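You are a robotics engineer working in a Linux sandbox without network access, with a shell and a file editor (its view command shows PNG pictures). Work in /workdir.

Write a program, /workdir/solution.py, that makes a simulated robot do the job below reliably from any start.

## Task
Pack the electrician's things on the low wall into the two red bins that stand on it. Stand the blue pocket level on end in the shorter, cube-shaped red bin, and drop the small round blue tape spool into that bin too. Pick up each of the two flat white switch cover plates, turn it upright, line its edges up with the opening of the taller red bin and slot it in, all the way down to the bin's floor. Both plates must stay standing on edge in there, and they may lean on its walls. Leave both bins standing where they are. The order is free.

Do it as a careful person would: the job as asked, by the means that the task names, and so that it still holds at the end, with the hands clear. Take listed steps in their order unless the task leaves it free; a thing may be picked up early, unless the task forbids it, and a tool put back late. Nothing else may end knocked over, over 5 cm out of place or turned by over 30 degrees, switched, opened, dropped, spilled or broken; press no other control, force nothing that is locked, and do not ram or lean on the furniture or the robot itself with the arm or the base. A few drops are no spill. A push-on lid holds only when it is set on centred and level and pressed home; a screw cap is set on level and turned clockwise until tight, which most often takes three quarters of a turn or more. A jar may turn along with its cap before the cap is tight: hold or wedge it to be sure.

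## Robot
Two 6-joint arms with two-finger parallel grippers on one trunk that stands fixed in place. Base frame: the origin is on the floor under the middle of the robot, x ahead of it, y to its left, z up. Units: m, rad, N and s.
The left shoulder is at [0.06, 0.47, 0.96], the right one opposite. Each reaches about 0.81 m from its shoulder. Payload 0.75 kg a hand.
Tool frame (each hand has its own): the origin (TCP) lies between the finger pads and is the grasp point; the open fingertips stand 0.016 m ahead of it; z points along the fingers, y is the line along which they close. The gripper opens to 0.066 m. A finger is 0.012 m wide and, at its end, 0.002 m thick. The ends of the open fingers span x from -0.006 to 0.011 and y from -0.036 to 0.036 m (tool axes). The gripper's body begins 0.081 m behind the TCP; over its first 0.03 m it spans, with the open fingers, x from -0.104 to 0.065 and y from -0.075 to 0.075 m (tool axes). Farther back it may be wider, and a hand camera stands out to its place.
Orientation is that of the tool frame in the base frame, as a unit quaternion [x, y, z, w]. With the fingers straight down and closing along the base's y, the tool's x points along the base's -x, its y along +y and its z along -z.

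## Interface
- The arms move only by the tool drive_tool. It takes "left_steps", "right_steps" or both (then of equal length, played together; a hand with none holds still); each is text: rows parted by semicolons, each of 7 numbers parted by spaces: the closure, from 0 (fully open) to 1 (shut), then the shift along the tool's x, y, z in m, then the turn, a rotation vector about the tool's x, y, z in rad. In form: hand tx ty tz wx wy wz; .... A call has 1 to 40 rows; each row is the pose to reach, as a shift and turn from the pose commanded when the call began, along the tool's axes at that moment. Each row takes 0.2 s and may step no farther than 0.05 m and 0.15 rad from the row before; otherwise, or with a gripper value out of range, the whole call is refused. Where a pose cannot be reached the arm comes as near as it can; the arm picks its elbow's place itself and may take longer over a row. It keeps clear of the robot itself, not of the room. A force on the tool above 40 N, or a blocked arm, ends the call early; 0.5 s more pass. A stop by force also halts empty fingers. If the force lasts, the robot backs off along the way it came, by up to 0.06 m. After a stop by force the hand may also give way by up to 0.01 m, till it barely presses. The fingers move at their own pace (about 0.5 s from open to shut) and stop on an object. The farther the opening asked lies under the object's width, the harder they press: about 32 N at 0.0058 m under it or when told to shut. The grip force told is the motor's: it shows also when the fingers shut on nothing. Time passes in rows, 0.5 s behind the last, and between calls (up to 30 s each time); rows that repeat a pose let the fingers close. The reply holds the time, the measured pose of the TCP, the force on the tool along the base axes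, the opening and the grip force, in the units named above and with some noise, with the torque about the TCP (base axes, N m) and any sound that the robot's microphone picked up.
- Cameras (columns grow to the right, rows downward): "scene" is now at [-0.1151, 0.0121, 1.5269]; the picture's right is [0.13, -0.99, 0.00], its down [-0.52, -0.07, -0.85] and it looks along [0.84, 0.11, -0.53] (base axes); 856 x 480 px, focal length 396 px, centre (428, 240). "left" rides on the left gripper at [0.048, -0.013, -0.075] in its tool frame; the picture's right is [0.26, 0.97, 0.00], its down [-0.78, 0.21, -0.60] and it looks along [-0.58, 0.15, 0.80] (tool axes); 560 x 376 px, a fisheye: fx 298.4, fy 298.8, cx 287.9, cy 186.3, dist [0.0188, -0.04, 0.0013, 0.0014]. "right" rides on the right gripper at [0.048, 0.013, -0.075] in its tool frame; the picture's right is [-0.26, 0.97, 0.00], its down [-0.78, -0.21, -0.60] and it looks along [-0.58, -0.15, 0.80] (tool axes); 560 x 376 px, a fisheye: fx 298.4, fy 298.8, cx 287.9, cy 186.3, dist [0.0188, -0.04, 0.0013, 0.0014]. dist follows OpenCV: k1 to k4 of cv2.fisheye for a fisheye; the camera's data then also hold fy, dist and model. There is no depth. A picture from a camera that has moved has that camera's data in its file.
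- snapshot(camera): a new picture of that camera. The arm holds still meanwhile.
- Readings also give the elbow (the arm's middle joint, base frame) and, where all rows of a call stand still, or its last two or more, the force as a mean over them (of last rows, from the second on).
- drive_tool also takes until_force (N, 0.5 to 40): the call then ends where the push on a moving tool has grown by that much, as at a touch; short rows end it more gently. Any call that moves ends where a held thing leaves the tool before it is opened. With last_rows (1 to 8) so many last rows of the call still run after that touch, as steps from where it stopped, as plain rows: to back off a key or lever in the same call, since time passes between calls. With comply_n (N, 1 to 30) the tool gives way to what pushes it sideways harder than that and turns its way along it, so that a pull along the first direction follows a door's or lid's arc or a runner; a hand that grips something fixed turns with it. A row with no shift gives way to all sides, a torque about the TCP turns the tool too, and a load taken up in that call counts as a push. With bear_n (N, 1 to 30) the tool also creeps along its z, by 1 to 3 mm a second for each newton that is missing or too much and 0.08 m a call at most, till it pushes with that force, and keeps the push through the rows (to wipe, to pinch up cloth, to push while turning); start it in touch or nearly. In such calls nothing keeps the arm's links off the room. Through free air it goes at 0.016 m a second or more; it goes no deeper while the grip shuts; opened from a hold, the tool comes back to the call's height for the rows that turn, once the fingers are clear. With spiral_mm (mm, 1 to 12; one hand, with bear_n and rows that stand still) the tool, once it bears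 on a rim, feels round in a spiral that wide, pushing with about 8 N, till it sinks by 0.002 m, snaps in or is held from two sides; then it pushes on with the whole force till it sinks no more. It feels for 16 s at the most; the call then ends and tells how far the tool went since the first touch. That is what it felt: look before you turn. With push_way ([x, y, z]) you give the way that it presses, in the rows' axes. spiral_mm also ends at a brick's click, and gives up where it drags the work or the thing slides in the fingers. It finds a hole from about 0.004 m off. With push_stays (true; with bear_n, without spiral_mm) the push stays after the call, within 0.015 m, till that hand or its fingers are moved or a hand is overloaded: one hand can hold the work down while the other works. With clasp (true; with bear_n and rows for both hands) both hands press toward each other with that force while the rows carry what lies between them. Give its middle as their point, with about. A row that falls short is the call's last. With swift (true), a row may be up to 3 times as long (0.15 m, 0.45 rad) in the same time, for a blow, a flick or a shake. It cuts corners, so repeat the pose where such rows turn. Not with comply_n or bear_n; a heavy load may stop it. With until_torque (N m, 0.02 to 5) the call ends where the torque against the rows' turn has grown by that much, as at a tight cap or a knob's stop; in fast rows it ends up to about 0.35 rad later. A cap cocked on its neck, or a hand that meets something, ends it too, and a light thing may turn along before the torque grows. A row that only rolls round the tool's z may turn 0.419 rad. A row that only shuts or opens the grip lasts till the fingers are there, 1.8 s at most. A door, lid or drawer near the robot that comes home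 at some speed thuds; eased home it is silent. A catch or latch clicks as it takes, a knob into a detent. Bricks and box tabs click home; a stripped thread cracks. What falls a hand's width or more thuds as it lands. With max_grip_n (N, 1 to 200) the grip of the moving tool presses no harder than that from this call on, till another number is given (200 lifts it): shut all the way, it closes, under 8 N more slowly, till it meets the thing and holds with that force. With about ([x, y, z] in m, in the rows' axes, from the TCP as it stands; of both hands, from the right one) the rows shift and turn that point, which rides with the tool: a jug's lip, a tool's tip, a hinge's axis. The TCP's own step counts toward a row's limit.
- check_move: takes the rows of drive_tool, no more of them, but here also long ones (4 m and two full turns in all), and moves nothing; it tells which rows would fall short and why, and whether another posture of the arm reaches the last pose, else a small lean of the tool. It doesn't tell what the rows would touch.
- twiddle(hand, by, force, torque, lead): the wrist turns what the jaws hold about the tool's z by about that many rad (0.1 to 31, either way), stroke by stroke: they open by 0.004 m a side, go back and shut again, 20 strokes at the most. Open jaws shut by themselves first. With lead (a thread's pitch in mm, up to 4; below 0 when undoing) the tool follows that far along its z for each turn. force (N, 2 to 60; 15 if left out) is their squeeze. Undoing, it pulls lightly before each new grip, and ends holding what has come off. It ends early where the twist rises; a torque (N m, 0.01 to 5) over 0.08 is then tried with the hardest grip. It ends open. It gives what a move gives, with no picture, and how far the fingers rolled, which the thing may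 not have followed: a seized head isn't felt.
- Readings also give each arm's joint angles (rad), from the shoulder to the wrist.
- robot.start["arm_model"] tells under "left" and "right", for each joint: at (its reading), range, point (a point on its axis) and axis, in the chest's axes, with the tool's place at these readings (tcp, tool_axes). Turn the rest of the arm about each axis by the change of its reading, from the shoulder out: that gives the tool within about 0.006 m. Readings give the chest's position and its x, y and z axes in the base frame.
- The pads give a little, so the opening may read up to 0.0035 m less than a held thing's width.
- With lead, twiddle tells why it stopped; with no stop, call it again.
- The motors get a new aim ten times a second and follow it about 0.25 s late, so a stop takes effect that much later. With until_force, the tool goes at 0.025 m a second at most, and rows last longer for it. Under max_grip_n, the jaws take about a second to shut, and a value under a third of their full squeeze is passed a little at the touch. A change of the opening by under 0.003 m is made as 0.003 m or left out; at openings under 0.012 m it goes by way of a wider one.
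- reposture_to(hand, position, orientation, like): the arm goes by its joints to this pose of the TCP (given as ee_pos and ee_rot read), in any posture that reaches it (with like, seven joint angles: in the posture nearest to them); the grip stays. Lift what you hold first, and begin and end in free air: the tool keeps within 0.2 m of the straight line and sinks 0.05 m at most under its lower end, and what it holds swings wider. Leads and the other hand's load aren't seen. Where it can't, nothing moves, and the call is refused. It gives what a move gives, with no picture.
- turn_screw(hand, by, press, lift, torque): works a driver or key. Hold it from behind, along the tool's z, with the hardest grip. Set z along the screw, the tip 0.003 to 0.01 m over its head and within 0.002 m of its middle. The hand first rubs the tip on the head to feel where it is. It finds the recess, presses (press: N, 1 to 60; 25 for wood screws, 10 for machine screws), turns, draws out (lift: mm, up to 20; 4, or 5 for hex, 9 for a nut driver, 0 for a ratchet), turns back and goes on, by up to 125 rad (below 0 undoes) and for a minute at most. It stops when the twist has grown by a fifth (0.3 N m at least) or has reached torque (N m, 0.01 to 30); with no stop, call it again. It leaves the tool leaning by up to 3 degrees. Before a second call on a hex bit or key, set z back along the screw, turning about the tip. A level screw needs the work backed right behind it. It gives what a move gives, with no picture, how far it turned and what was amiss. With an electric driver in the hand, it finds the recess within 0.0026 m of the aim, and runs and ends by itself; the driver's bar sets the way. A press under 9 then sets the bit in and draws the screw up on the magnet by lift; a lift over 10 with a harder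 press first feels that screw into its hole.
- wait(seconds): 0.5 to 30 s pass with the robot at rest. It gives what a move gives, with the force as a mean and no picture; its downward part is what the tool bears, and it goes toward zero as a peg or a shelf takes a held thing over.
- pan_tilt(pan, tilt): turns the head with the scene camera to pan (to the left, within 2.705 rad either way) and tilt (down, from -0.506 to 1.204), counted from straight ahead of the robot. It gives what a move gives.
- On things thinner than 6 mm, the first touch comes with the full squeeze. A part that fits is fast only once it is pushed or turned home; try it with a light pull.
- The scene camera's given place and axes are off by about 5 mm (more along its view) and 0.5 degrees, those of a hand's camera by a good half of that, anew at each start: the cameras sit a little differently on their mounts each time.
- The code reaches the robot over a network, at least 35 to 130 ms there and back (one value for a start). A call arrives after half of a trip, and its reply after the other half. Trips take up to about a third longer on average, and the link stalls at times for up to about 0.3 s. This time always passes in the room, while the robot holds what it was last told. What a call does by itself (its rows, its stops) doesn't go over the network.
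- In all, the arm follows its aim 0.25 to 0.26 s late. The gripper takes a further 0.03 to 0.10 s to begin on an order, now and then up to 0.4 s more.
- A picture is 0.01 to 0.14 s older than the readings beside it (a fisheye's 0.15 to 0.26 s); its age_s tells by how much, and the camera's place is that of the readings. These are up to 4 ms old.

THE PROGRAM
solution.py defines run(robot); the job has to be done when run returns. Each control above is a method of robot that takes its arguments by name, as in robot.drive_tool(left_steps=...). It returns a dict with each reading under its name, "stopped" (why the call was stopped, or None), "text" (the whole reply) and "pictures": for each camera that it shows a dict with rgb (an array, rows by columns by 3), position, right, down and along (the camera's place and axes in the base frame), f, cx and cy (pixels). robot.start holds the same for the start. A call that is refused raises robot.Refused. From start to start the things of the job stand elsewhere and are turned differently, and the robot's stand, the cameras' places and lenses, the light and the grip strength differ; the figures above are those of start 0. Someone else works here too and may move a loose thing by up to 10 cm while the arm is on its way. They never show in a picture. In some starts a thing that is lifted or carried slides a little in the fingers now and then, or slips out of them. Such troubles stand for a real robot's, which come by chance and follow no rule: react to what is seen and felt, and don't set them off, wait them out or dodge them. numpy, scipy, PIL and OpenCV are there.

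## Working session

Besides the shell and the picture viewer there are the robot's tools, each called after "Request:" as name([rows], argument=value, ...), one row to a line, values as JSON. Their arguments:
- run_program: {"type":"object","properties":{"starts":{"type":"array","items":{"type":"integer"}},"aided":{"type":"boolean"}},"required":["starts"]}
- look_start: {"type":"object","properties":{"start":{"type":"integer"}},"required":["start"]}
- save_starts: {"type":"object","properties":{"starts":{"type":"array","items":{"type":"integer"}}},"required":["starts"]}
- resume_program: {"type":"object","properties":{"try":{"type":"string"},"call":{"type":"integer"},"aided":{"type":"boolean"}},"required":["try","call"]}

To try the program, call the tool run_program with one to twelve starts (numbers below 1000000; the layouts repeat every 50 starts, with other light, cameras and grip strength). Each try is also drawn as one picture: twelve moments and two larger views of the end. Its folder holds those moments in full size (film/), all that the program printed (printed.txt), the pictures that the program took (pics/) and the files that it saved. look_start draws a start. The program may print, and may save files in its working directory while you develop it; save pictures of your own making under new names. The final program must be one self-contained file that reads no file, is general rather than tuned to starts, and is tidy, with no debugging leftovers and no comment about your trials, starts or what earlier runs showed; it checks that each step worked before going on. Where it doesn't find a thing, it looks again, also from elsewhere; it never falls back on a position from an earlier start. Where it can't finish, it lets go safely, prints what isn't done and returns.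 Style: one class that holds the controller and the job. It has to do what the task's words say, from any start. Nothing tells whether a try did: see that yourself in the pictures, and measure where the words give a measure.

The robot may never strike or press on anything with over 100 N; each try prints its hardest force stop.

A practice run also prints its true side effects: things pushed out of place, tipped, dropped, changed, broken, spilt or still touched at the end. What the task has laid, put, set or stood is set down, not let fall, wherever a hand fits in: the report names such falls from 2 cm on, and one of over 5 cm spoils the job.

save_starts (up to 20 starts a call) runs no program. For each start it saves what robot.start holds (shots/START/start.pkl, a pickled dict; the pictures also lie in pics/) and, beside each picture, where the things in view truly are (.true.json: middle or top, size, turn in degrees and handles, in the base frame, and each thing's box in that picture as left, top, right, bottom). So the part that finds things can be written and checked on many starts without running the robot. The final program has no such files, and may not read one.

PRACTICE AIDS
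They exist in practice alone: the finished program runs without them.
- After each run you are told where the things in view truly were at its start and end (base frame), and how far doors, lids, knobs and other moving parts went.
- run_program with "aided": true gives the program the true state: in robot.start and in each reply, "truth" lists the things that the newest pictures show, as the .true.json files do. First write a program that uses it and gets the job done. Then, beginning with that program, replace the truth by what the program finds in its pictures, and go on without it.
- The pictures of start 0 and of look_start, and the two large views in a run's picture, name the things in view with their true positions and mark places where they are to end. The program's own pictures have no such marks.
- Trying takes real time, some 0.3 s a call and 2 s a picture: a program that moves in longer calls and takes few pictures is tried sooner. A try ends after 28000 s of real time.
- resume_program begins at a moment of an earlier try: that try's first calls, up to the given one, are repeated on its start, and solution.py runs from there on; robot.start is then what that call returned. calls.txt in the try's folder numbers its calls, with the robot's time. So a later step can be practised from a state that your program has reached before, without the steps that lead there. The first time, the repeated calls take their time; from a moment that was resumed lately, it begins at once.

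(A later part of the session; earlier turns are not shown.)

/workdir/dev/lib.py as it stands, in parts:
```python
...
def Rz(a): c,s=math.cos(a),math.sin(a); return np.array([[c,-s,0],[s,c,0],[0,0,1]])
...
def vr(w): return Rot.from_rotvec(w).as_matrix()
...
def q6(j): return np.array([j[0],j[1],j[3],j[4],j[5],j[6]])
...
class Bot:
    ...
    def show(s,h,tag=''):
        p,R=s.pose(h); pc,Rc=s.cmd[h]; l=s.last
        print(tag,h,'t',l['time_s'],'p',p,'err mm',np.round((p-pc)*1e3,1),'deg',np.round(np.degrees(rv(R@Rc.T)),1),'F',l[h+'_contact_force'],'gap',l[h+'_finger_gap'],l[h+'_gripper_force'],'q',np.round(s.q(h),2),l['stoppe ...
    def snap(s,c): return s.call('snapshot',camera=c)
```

View /tmp/a.png

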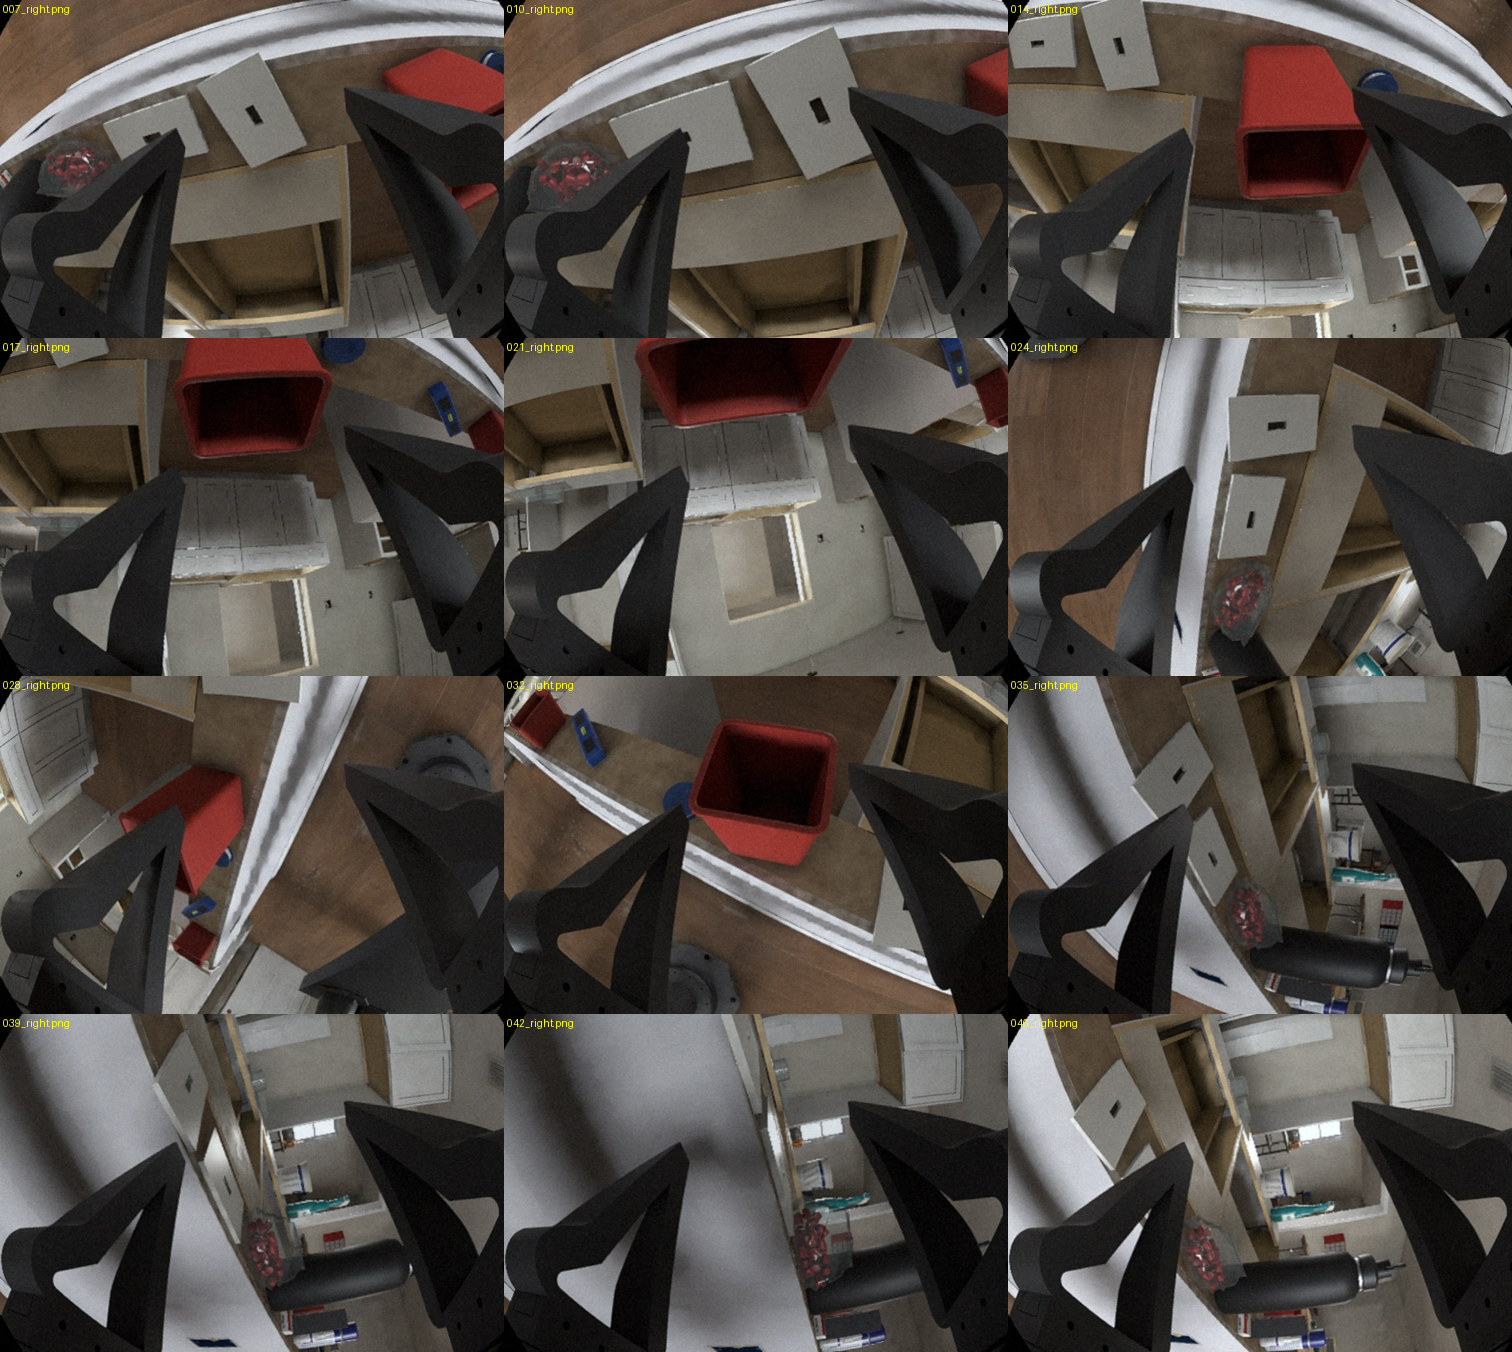

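```bash
cd /workdir/dev && cat > vis.py <<'EOF'
from lib import *
class Cam:
    def __init__(s,pic):
        s.pic=pic; s.rgb=pic['rgb']; s.t=np.array(pic['position'],float)
        R=np.array([pic['right'],pic['down'],pic['along']],float).T
        u,_,v=np.linalg.svd(R); s.R=u@v
        s.f=np.array([pic['f'],pic.get('fy',pic['f'])]); s.c=np.array([pic['cx'],pic['cy']]); s.k=pic.get('dist')
    def moved(s,d):
        c=Cam.__new__(Cam); c.__dict__.update(s.__dict__); c.t=s.t+d[:3]; c.R=vr(d[3:6])@s.R; return c
    def project(s,P):
        Q=(np.asarray(P,float)-s.t)@s.R
        if s.k is None: return Q[...,:2]/np.maximum(Q[...,2:],1e-3)*s.f+s.c-.5
        r=np.hypot(Q[...,0],Q[...,1])+1e-12; th=np.arctan2(r,Q[...,2]); t2=np.minimum(th,1.4)**2
        d=th*(1+t2*(s.k[0]+t2*(s.k[1]+t2*(s.k[2]+t2*s.k[3]))))
        return Q[...,:2]*(d/r)[...,None]*s.f+s.c-.5
    def ray(s,uv):
        m=(np.asarray(uv,float)+.5-s.c)/s.f
        if s.k is None: v=np.concatenate([m,np.ones_like(m[...,:1])],-1)
        else:
            d=np.hypot(m[...,0],m[...,1])+1e-12; th=d.copy()
            for _ in range(12):
                t2=th*th; th=d/(1+t2*(s.k[0]+t2*(s.k[1]+t2*(s.k[2]+t2*s.k[3]))))
            v=np.concatenate([m*(np.sin(th)/d)[...,None],np.cos(th)[...,None]],-1)
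        return v@s.R.T
    def on(s,uv,z):
        v=s.ray(uv); return s.t+v*((z-s.t[2])/v[...,2])[...,None]
def rect(a,b,z): return np.array([[a/2,b/2,z],[-a/2,b/2,z],[-a/2,-b/2,z],[a/2,-b/2,z]])
def frustum(a0,b0,a1,b1,h):
    A,B=rect(a0,b0,0),rect(a1,b1,h)
    return [(A[i],A[(i+1)%4]) for i in range(4)]+[(B[i],B[(i+1)%4]) for i in range(4)]+[(A[i],B[i]) for i in range(4)]
def circ(r,z,n=24): 
    P=[np.array([r*math.cos(2*math.pi*i/n),r*math.sin(2*math.pi*i/n),z]) for i in range(n)]; return [(P[i],P[(i+1)%n]) for i in range(n)]
WIRE={'tall parts bin':frustum(.084,.074,.098,.088,.135),'parts bin':frustum(.086,.086,.1,.1,.095),'switch cover plate':frustum(.114,.07,.114,.07,.0055),
 'pocket level':frustum(.17,.032,.17,.032,.022),'thread tape spool':circ(.026,0)+circ(.026,.013)}
def draw(im,cam,segs,col,S=1):
    for a,b in segs:
        P=a+(b-a)*np.linspace(0,1,max(2,int(np.linalg.norm(b-a)/.01)))[:,None]
        ok=((P-cam.t)@cam.R)[:,2]>.01; uv=(cam.project(P[ok])+.5)*S-.5
        if len(uv)>1: cv2.polylines(im,[np.round(uv*16).astype(np.int32)],False,col,1,cv2.LINE_AA,4)
def things(log):
    T={}
    for e in log:
        for t in e[2].get('truth',[]) or []:
            if 'centre' in t and t['name'] in WIRE: T[(t['name'],tuple(t['centre']))]=t
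    return list(T.values())
def overlay(cam,th,S=2,edges=(.513,.627)):
    im=cv2.resize(cam.rgb,None,fx=S,fy=S,interpolation=cv2.INTER_CUBIC)
    for t in th:
        R=Rz(math.radians(t['yaw'])); c=np.array([*t['centre'][:2],.872])
        draw(im,cam,[(R@a+c,R@b+c) for a,b in WIRE[t['name']]],(0,255,0),S)
    draw(im,cam,[(np.array([x,-1,.872]),np.array([x,.8,.872])) for x in edges],(255,255,0),S)
    return im
def pics(log):
    return [(i,c,e) for i,e in enumerate(log) for c in e[2].get('pictures',{})]
def save(im,f='/tmp/a.png'): cv2.imwrite(f,im[...,::-1])
EOF
python3 -c "
from vis import *
log=pickle.load(open('../runs/005_start0/log.pkl','rb'))
th=things(log); P=pics(log); print([(i,c) for i,c,e in P]); print(log[P[3][0]][2]['truth'][:2])
ims=[overlay(Cam(P[k][2][2]['pictures'][P[k][1]]),th,1.4) for k in (5,6,11,9,18,20)]
save(np.vstack([np.hstack(ims[i:i+2]) for i in (0,2,4)]))
"
```

```text
[(0, 'scene'), (0, 'right'), (0, 'left'), (4, 'scene'), (7, 'right'), (10, 'right'), (13, 'right'), (16, 'right'), (19, 'right'), (22, 'right'), (25, 'right'), (28, 'right'), (31, 'right'), (34, 'right'), (37, 'right'), (40, 'right'), (43, 'right'), (46, 'left'), (49, 'left'), (52, 'left'), (55, 'left'), (58, 'left'), (61, 'left'), (64, 'left'), (67, 'left'), (70, 'left'), (73, 'left')]
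[{'name': 'pocket level', 'centre': [0.59, 0.247, 0.883], 'size': [0.17, 0.032, 0.022], 'yaw': 66.0, 'tilt': 0, 'foot_top_z': [0.872, 0.894]}, {'name': 'thread tape spool', 'centre': [0.554, -0.022, 0.878], 'size': [0.052, 0.052, 0.013], 'yaw': -22.0, 'tilt': 0, 'foot_top_z': [0.872, 0.885]}]
```

View /tmp/a.png

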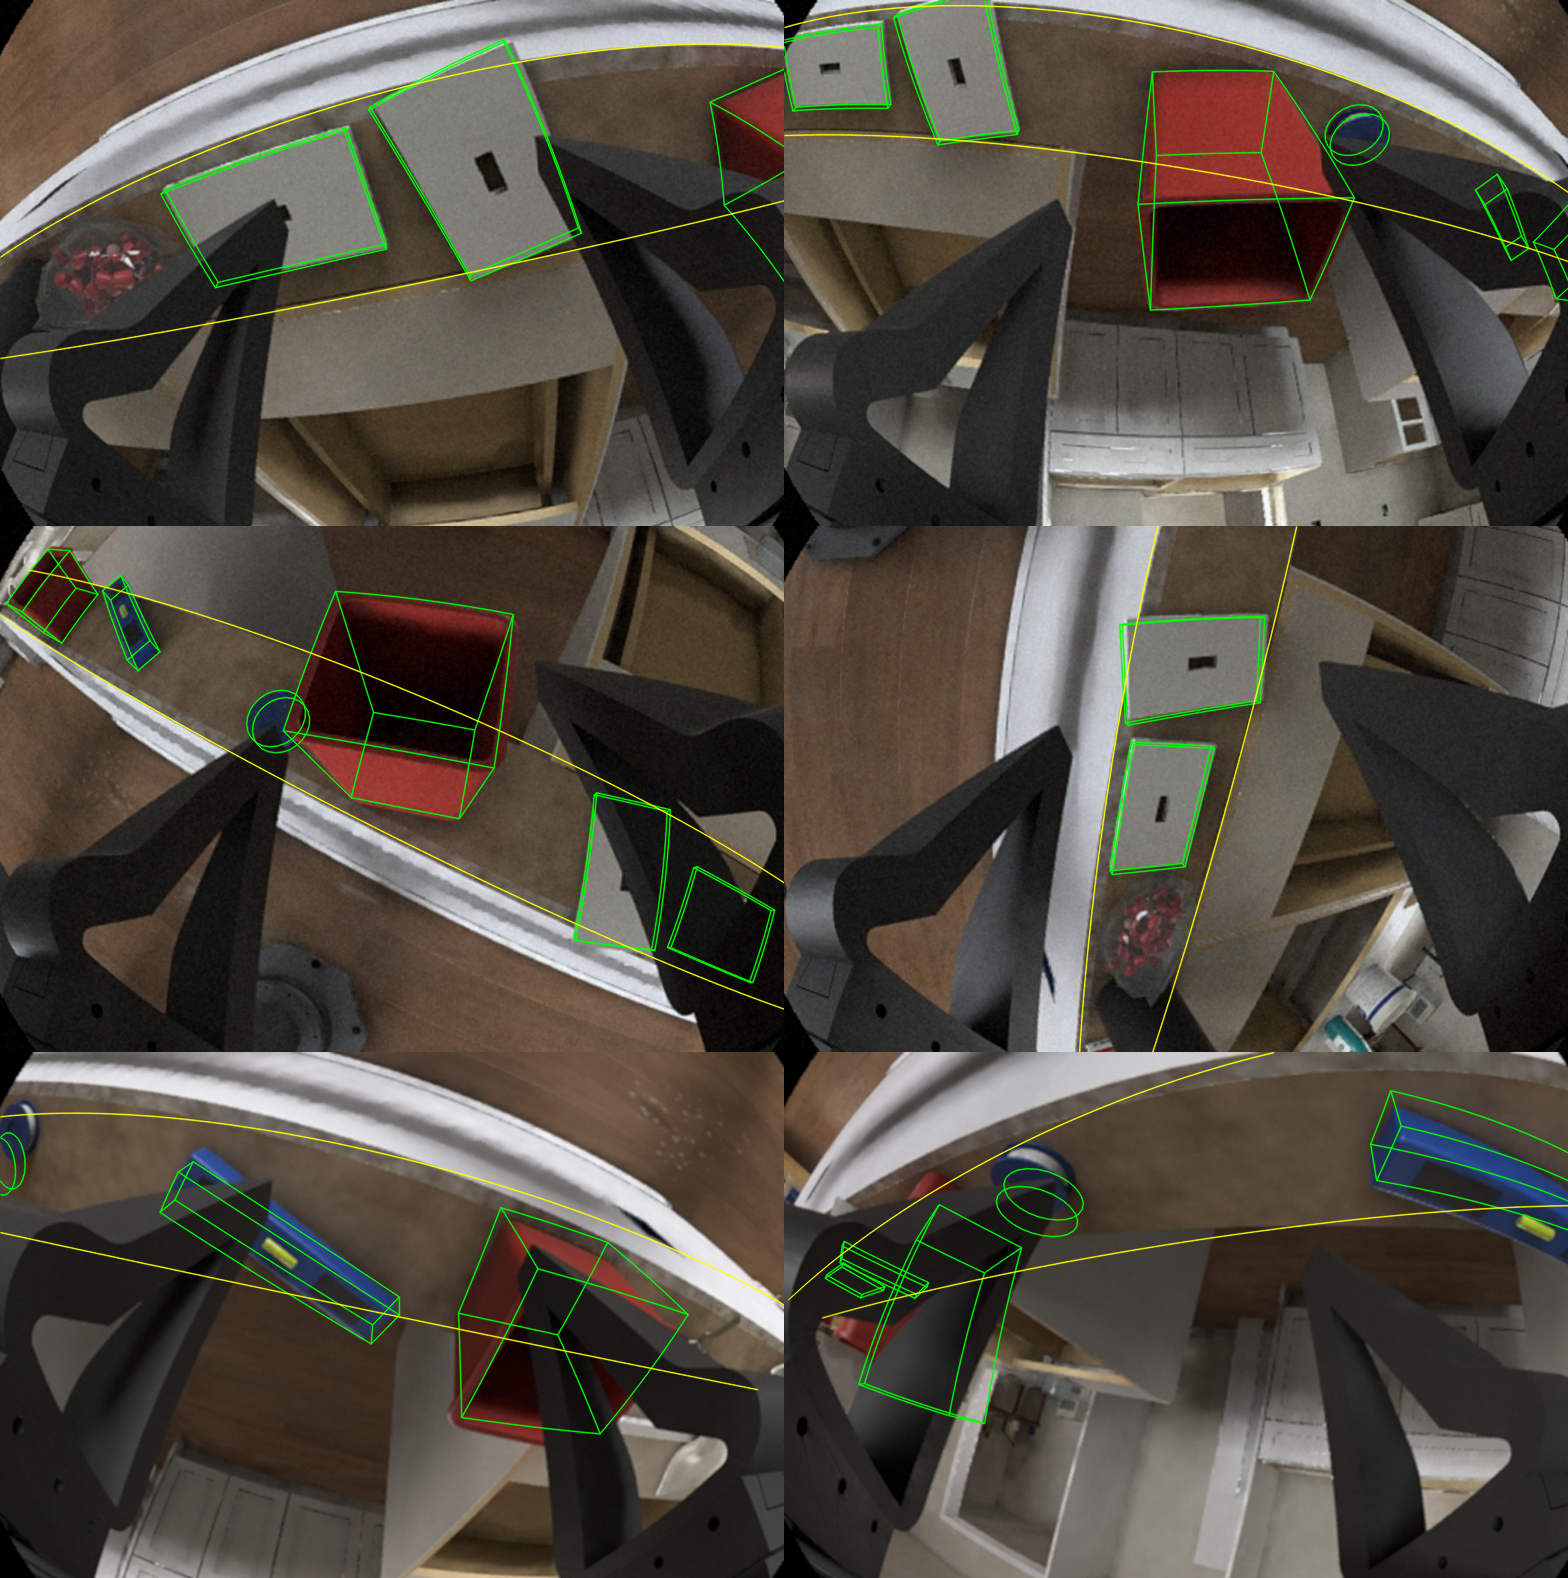

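```bash
cd /workdir/dev && python3 -c "
from vis import *
def crop(run,i,c,box,S):
    log=pickle.load(open(f'../runs/{run}/log.pkl','rb'))
    im=log[i][2]['pictures'][c]['rgb'][box[1]:box[3],box[0]:box[2]]
    im=cv2.resize(im,None,fx=S,fy=S,interpolation=cv2.INTER_CUBIC)
    return (255*(im/255.)**.7).astype('uint8')
W=np.zeros((1100,1500,3),'uint8')
def put(im,x,y): W[y:y+im.shape[0],x:x+im.shape[1]]=im[:1100-y,:1500-x]
put(crop('005_start0',28,'right',(170,35,390,225),3),0,0)
put(crop('005_start0',16,'right',(180,0,400,150),3),0,600)
put(crop('005_start3',52,'left',(100,20,560,250),1.8),670,0)
put(crop('005_start3',58,'left',(200,30,400,180),2),670,430)
put(crop('005_start3',46,'left',(200,30,400,230),2),1090,430)
put(crop('005_start3',4,'scene',(200,170,700,260),1.65),670,860)
save(W)
"
```

```text
(no output)
```

View /tmp/a.png

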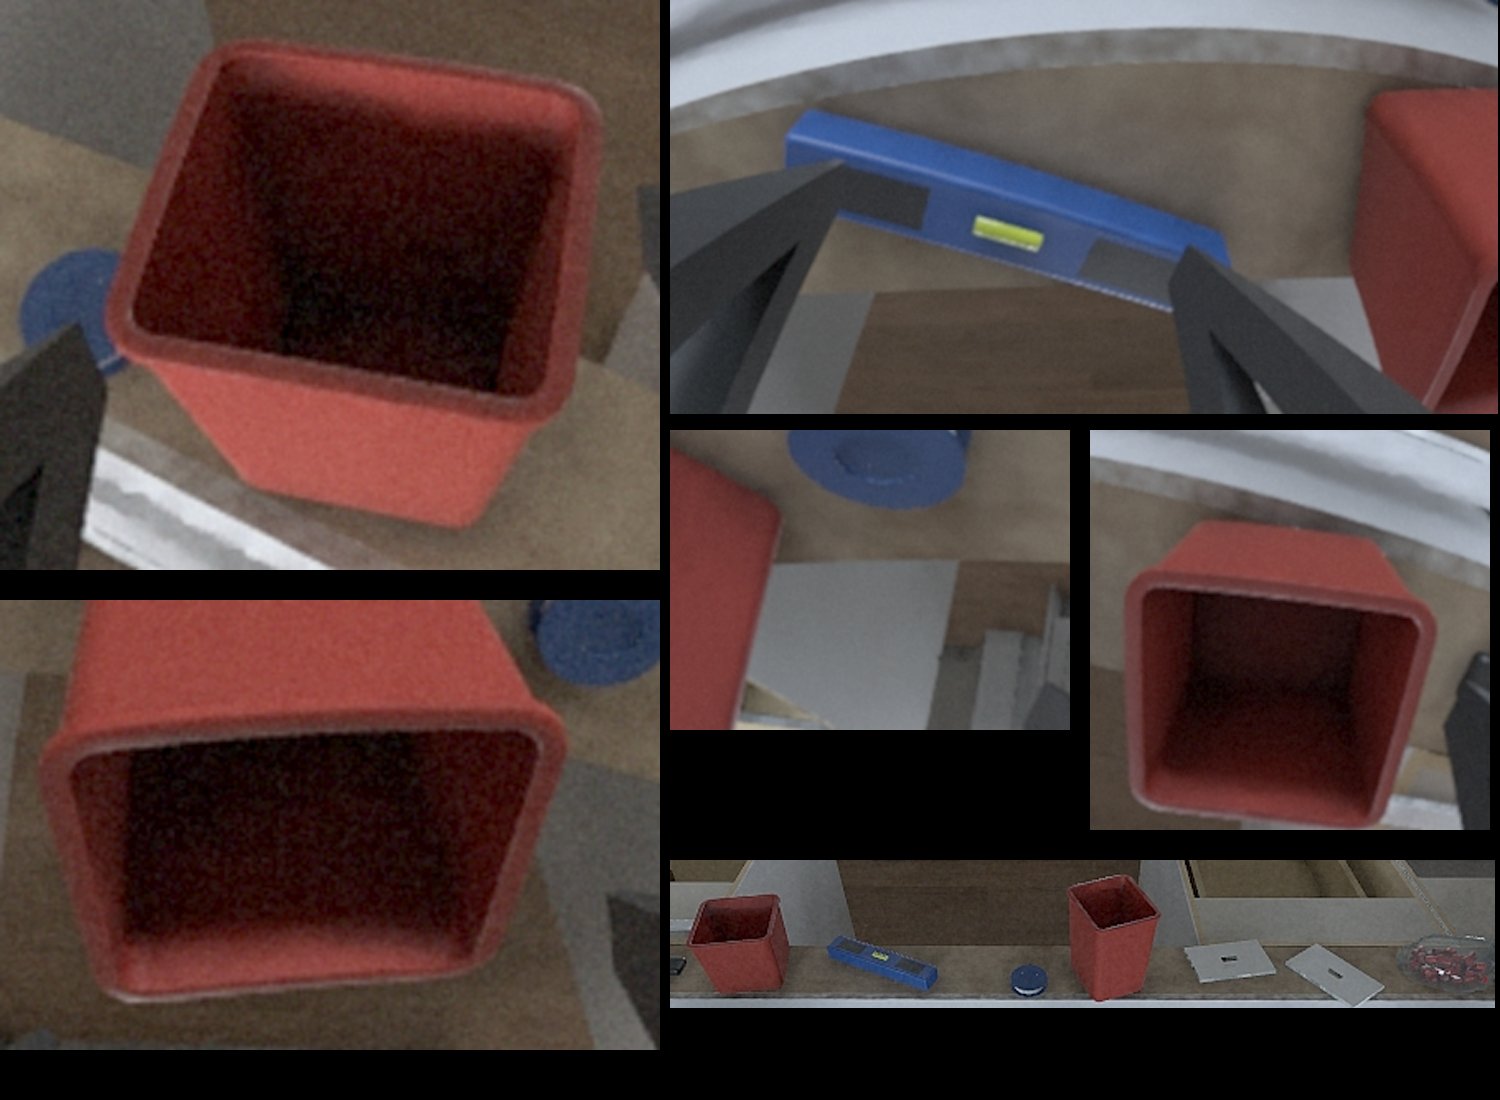

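```bash
cd /workdir/dev && cat > track.py <<'EOF'
from vis import *
from scipy.ndimage import map_coordinates, gaussian_filter1d
TOP=.872
def ring(a,b,r,z,n=4):
    out=[]
    for k,(sx,sy) in enumerate(((1,1),(-1,1),(-1,-1),(1,-1))):
        for t in np.linspace(0,math.pi/2,n)+k*math.pi/2:
            out.append([sx*(a/2-r)+r*math.cos(t),sy*(b/2-r)+r*math.sin(t),z])
    return np.array(out)
def binshape(a,b,h,foot=.016,neck=.005,lip=.004,r=.008,rb=.002):
    return [np.vstack([ring(a-foot-2*rb,b-foot-2*rb,r-.002,0),ring(a-foot,b-foot,r-.002,rb),ring(a-neck,b-neck,r-.002,h-lip)]),np.vstack([ring(a,b,r,h-lip),ring(a,b,r,h-.0007),ring(a-.0014,b-.0014,r,h)])]
SHAPE={'tall':binshape(.098,.088,.135),'cube':binshape(.1,.1,.095),
 'plate':[np.vstack([ring(.114,.07,.001,0,2),ring(.114,.07,.001,.0055,2)])],
 'level':[np.vstack([ring(.168,.030,.001,0,2),ring(.17,.032,.002,.002,2),ring(.17,.032,.002,.020,2),ring(.168,.030,.001,.022,2)])],
 'spool':[np.vstack([ring(.052,.052,.026,z,7) for z in (0,.013)])]}
KIND={'tall parts bin':'tall','parts bin':'cube','switch cover plate':'plate','pocket level':'level','thread tape spool':'spool'}
def soft(x,a,b): return np.clip((x-a)/(b-a),0,1)
def member(kind,c):
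    s=c.sum(-1)+20
    if kind in('tall','cube'): return soft((c[...,0]-c[...,1])/s,.17,.32)
    if kind in('level','spool'): return soft((c[...,2]-c[...,0])/s,.08,.22)
    return soft(-(c[...,0]-c[...,2])/s,-.10,-.04)*soft(s,200,330)
def finger(side,gap):
    pts=[]
    for z,x0,x1,y0,y1 in ((.016,-.004,.008,-.0005,.0025),(-.04,-.011,.016,.002,.030),(-.047,-.011,.016,.002,.038),(-.058,-.011,.016,.002,.038),(-.08,-.012,.02,-.003,.034)):
        pts+=[[x,side*(gap/2+y),z] for x in(x0,x1) for y in(y0,y1)]
    return np.array(pts)
def outline(cam,P,step=3.):
    v=P-cam.t; m=v.mean(0); m/=np.linalg.norm(m)
    a=np.cross(m,cam.R[:,1]); a/=np.linalg.norm(a); b=np.cross(m,a)
    g=np.stack([v@a,v@b],1)/np.maximum(v@m,1e-3)[:,None]
    H=P[cv2.convexHull(g.astype(np.float32),returnPoints=False)[:,0]]
    D=np.roll(H,-1,0)-H
    L=np.linalg.norm(D,axis=1)/np.linalg.norm(H+D/2-cam.t,axis=1)*cam.f[0]
    L=np.linalg.norm(np.cross(D,H+D/2-cam.t),axis=1)/np.linalg.norm(H+D/2-cam.t,axis=1)**2*cam.f[0]+1e-6
    cum=np.r_[0,np.cumsum(L)]; n=int(np.clip(cum[-1]/step,24,160)); s=(np.arange(n)+.5)*cum[-1]/n
    i=np.searchsorted(cum,s)-1
    X=H[i]+D[i]*((s-cum[i])/L[i])[:,None]
    uv=cam.project(X); T=cam.project(X+D[i]/np.linalg.norm(D[i],axis=1)[:,None]*1e-4)-uv
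    N=np.stack([T[:,1],-T[:,0]],1); N/=np.linalg.norm(N,axis=1)[:,None]+1e-12
    inward=cam.project(X+(P.mean(0)-X)*.01)-uv
    N*=-np.sign((N*inward).sum(1))[:,None]
    return X,uv,N
def covers(cam,P,X,pad=0.):
    "which points X lie behind/in the silhouette of hull P"
    v=P-cam.t; m=v.mean(0); m/=np.linalg.norm(m)
    a=np.cross(m,cam.R[:,1]); a/=np.linalg.norm(a); b=np.cross(m,a)
    g=lambda v:np.stack([v@a,v@b],1)/np.maximum(v@m,1e-3)[:,None]
    H=cv2.convexHull(g(v).astype(np.float32))[:,0].astype(float); D=np.roll(H,-1,0)-H; D/=np.linalg.norm(D,axis=1)[:,None]+1e-12
    x=g(X-cam.t); d=D[:,0]*(x[:,None,1]-H[:,1])-D[:,1]*(x[:,None,0]-H[:,0])
    return (d.min(1)>-pad)&((X-cam.t)@m>0)
def search(cam,uv,N,kind,K):
    o=np.arange(-K-4,K+4.01,.5); T=N[:,::-1]*[1,-1]
    base=uv[:,None]+N[:,None]*o[None,:,None]
    c=sum(cv2.remap(cam.img,(base+T[:,None]*k).astype(np.float32),None,cv2.INTER_LINEAR,borderMode=cv2.BORDER_REPLICATE) for k in(-1,0,1))/3
    ok=cv2.remap(cam.valid,base.astype(np.float32),None,cv2.INTER_NEAREST,borderValue=0)>0
    cs=gaussian_filter1d(c,1.2,axis=1)
    ci,co=cs[:,4:-12],cs[:,12:-4]; ok=ok[:,2:-14]&ok[:,14:-2]; o=o[8:-8]
    if kind=='wall': sc=soft((co.sum(-1)-ci.sum(-1))/(co.sum(-1)+ci.sum(-1)+20),.05,.3)*soft(co.sum(-1),250,400)
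    elif kind=='plate': sc=member(kind,ci)*soft(np.linalg.norm(ci-co,axis=-1)/(np.linalg.norm(ci,axis=-1)+10),.04,.3)*np.where(co.sum(-1)>ci.sum(-1),.5,1)
    else: sc=member(kind,ci)-member(kind,co)
    dif=ci-co; u=dif/(np.linalg.norm(dif,axis=-1,keepdims=True)+1e-6)
    grad=-np.gradient(cs,axis=1)
    g=(grad[:,8:-8]*u).sum(-1)/(np.linalg.norm(dif,axis=-1)+1e-6)
    w=sc*ok*np.exp(-.5*(o/(K*1.0))**2)
    j=(w*(1+2*np.clip(g,0,.3))).argmax(1); r=np.arange(len(j))
    idx=np.clip(j[:,None]+8+np.arange(-4,5),0,grad.shape[1]-1)
    gg=np.maximum((grad[r[:,None],idx]*u[r,j][:,None]).sum(-1),0); gg=np.maximum(gg-.4*gg.max(1,keepdims=True),0)+1e-9
    d=o[j]+(gg*np.arange(-4,5)*.5).sum(1)/gg.sum(1)
    return d,sc[r,j]*ok[r,j]
def prep(cam,hand=None,rep=None):
    cam.img=cam.rgb.astype(np.float32); h,w=cam.rgb.shape[:2]
    v=np.zeros((h,w),np.uint8); v[2:-2,2:-2]=1
    if hand:
        yy,xx=np.mgrid[:h,:w]; v[np.hypot(xx-cam.c[0],yy-cam.c[1])>295]=0
        p=np.array(rep[hand+'_ee_pos']); R=Rot.from_quat(rep[hand+'_ee_rot']).as_matrix(); m=np.zeros_like(v)
        for side in(1,-1):
            F=finger(side,rep[hand+'_finger_gap'])@R.T+p
            F=np.vstack([F[:-4]*(1-t)+F[4:]*t for t in np.linspace(0,1,6)]); F=F[((F-cam.t)@cam.R)[:,2]>.004]
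            cv2.fillConvexPoly(m,cv2.convexHull(cam.project(F).astype(np.int32)),1)
        v[cv2.dilate(m,np.ones((15,15),np.uint8))>0]=0
    cam.valid=v; return cam
def matches(cam,bodies,K,edge=.513):
    out=[]
    hulls=[(i,k,h@R.T+p) for i,(kind,p,R) in enumerate(bodies) for k,h in enumerate(SHAPE[kind])]
    for i,k,P in hulls:
        kind,p,R=bodies[i]
        if ((P.mean(0)-cam.t)@cam.R)[2]<.45*np.linalg.norm(P.mean(0)-cam.t): continue
        X,uv,N=outline(cam,P); keep=np.ones(len(X),bool)
        for j,l,Q in hulls:
            if (j,l)==(i,k): continue
            if j==i: keep&=~covers(cam,Q,X,.002)
            elif np.linalg.norm(Q.mean(0)-cam.t)<np.linalg.norm(P.mean(0)-cam.t)+.03: keep&=~covers(cam,Q,X,.008)
        if keep.sum()<3: continue
        X,uv,N=X[keep],uv[keep],N[keep]
        d,w=search(cam,uv,N,kind,K); g=w>.3
        out.append((i,X[g],uv[g]+N[g]*d[g,None],N[g],w[g]))
    y=cam.t[1]+np.tan(np.linspace(-1.25,1.25,90))*math.hypot(cam.t[2]-TOP,cam.t[0]-edge); y=y[(y>-.9)&(y<.62)]
    X=np.stack([0*y+edge,y,0*y+TOP],1); keep=((X-cam.t)@cam.R)[:,2]>.02
    for j,l,Q in hulls: keep&=~covers(cam,Q,X,.01)
    X=X[keep]
    if len(X) and cam.t[0]<edge-.01:
        uv=cam.project(X); T=cam.project(X+[0,1e-4,0])-uv; N=np.stack([T[:,1],-T[:,0]],1); N/=np.linalg.norm(N,axis=1)[:,None]
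        N*=np.sign(((cam.project(X-[1e-4,0,1e-4])-uv)*N).sum(1))[:,None]
        d,w=search(cam,uv,N,'wall',K); g=w>.3
        out.append((-1,X[g],uv[g]+N[g]*d[g,None],N[g],w[g]))
    return out
def fitcam(cam,bodies,sig=(.01,.06),edge=.513,d0=None):
    d=np.zeros(6) if d0 is None else d0.copy(); S=np.repeat(sig,3)
    for K in (32,24,16,10,6,4,3,3):
        M=matches(cam.moved(d),bodies,K,edge)
        X,U,N,w=[np.concatenate([m[k] for m in M]) for k in(1,2,3,4)]
        f=lambda d:((cam.moved(d).project(X)-U)*N).sum(1)
        for it in range(4):
            r=f(d); J=np.stack([(f(d+e*1e-5)-r)/1e-5 for e in np.eye(6)],1)
            sc=max(K/(2+2*it),.7); W=w/(1+(r/sc)**2)**2/sc**2/6
            H=J.T@(J*W[:,None])+np.diag(1/S**2)
            d=d-np.linalg.solve(H,J.T@(W*r)+d/S**2)
    return d,M,f(d),np.linalg.inv(H)
def bodies_of(th): return [(KIND[t['name']],np.array([*t['centre'][:2],TOP]),Rz(math.radians(t['yaw']))) for t in th]
def viz(cam,bodies,M,S=1.4):
    im=cv2.resize(cam.rgb,None,fx=S,fy=S,interpolation=cv2.INTER_CUBIC)
    v=cv2.resize(cam.valid,im.shape[1::-1],interpolation=cv2.INTER_NEAREST); im[v==0]=im[v==0]//2+np.array([0,0,70],np.uint8)
    for kind,p,R in bodies:
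        for h in SHAPE[kind]:
            P=h@R.T+p
            if ((P.mean(0)-cam.t)@cam.R)[2]<.02: continue
            cv2.polylines(im,[np.round(((outline(cam,P)[1]+.5)*S-.5)*16).astype(np.int32)],True,(0,255,0),1,cv2.LINE_AA,4)
    for m in M:
        for u in m[2]: cv2.circle(im,tuple(np.round((u+.5)*S-.5).astype(int)),1,(255,255,0),-1)
    return im
EOF
cat > t1.py <<'EOF'
from track import *
import sys
np.set_printoptions(precision=1,suppress=True,linewidth=170)
for run in sys.argv[1:]:
    log=pickle.load(open(f'../runs/{run}/log.pkl','rb')); B=bodies_of(things(log)); ims=[]
    for i,c,e in pics(log):
        rep=e[2]; cam=prep(Cam(rep['pictures'][c]),None if c=='scene' else c,rep)
        d,M,r,C=fitcam(cam,B,(.01,.06) if c!='scene' else (.005,.01))
        s=''
        if c!='scene':
            p=np.array(rep[c+'_ee_pos']); R=Rot.from_quat(rep[c+'_ee_rot']).as_matrix()
            dp=d[:3]+vr(d[3:])@(p-cam.t)-(p-cam.t)
            s=f"tcp {dp*1e3} tool-rot {np.degrees(R.T@d[3:])} q {q6(rep[c+'_joint angles'])}"
            ims.append(viz(cam.moved(d),B,M,.9))
        print(i,c,d[:3]*1e3,np.degrees(d[3:]),len(r),'%.2f'%np.median(abs(r)),'sd',np.degrees(np.sqrt(np.diag(C)[3:]).max()).round(1),s)
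ims=[ims[k] for k in (3,4,5,7,9,10,11,15,16,17,18,20)]
save(np.vstack([np.hstack(ims[i:i+3]) for i in range(0,12,3)]))
EOF
time python3 t1.py 005_start0 005_start3
```

```text
0 scene [ 2.5  1.5 -0. ] [ 0.2 -0.1  0.4] 259 0.32 sd 0.3 
0 right [4.4 1.5 2.2] [-0.6  0.2  0.3] 171 0.29 sd 0.7 tcp [4.3 1.  2.2] tool-rot [ 0.6  0.2 -0.3] q [1.  0.3 0.8 0.  2.  1. ]
0 left [-0.8 -0.  -0.7] [ 0.1  1.  -0.1] 1 0.05 sd 3.4 tcp [-2.1  0.  -1.5] tool-rot [-0.1  1.   0.1] q [-0.8 -0.2  1.5 -0.   1.9 -0.8]
4 scene [ 3.3  2.8 -0.9] [ 0.1 -0.1  0.4] 306 0.31 sd 0.3 Traceback (most recent call last):
  File "/workdir/dev/t1.py", line 7, in <module>
    rep=e[2]; cam=prep(Cam(rep['pictures'][c]),None if c=='scene' else c,rep)
                  ~~~~^^^^^^^^^^^^^^^^^^^^^^^^^^^^^^^^^^^^^^^^^^^^^^^^^^^^^^^
  File "/workdir/dev/track.py", line 76, in prep
    p=np.array(rep[hand+'_ee_pos']); R=Rot.from_quat(rep[hand+'_ee_rot']).as_matrix(); m=np.zeros_like(v)
               ~~~^^^^^^^^^^^^^^^^
KeyError: 'right_ee_pos'

real	0m1.030s
user	0m1.003s
sys	0m0.131s
```

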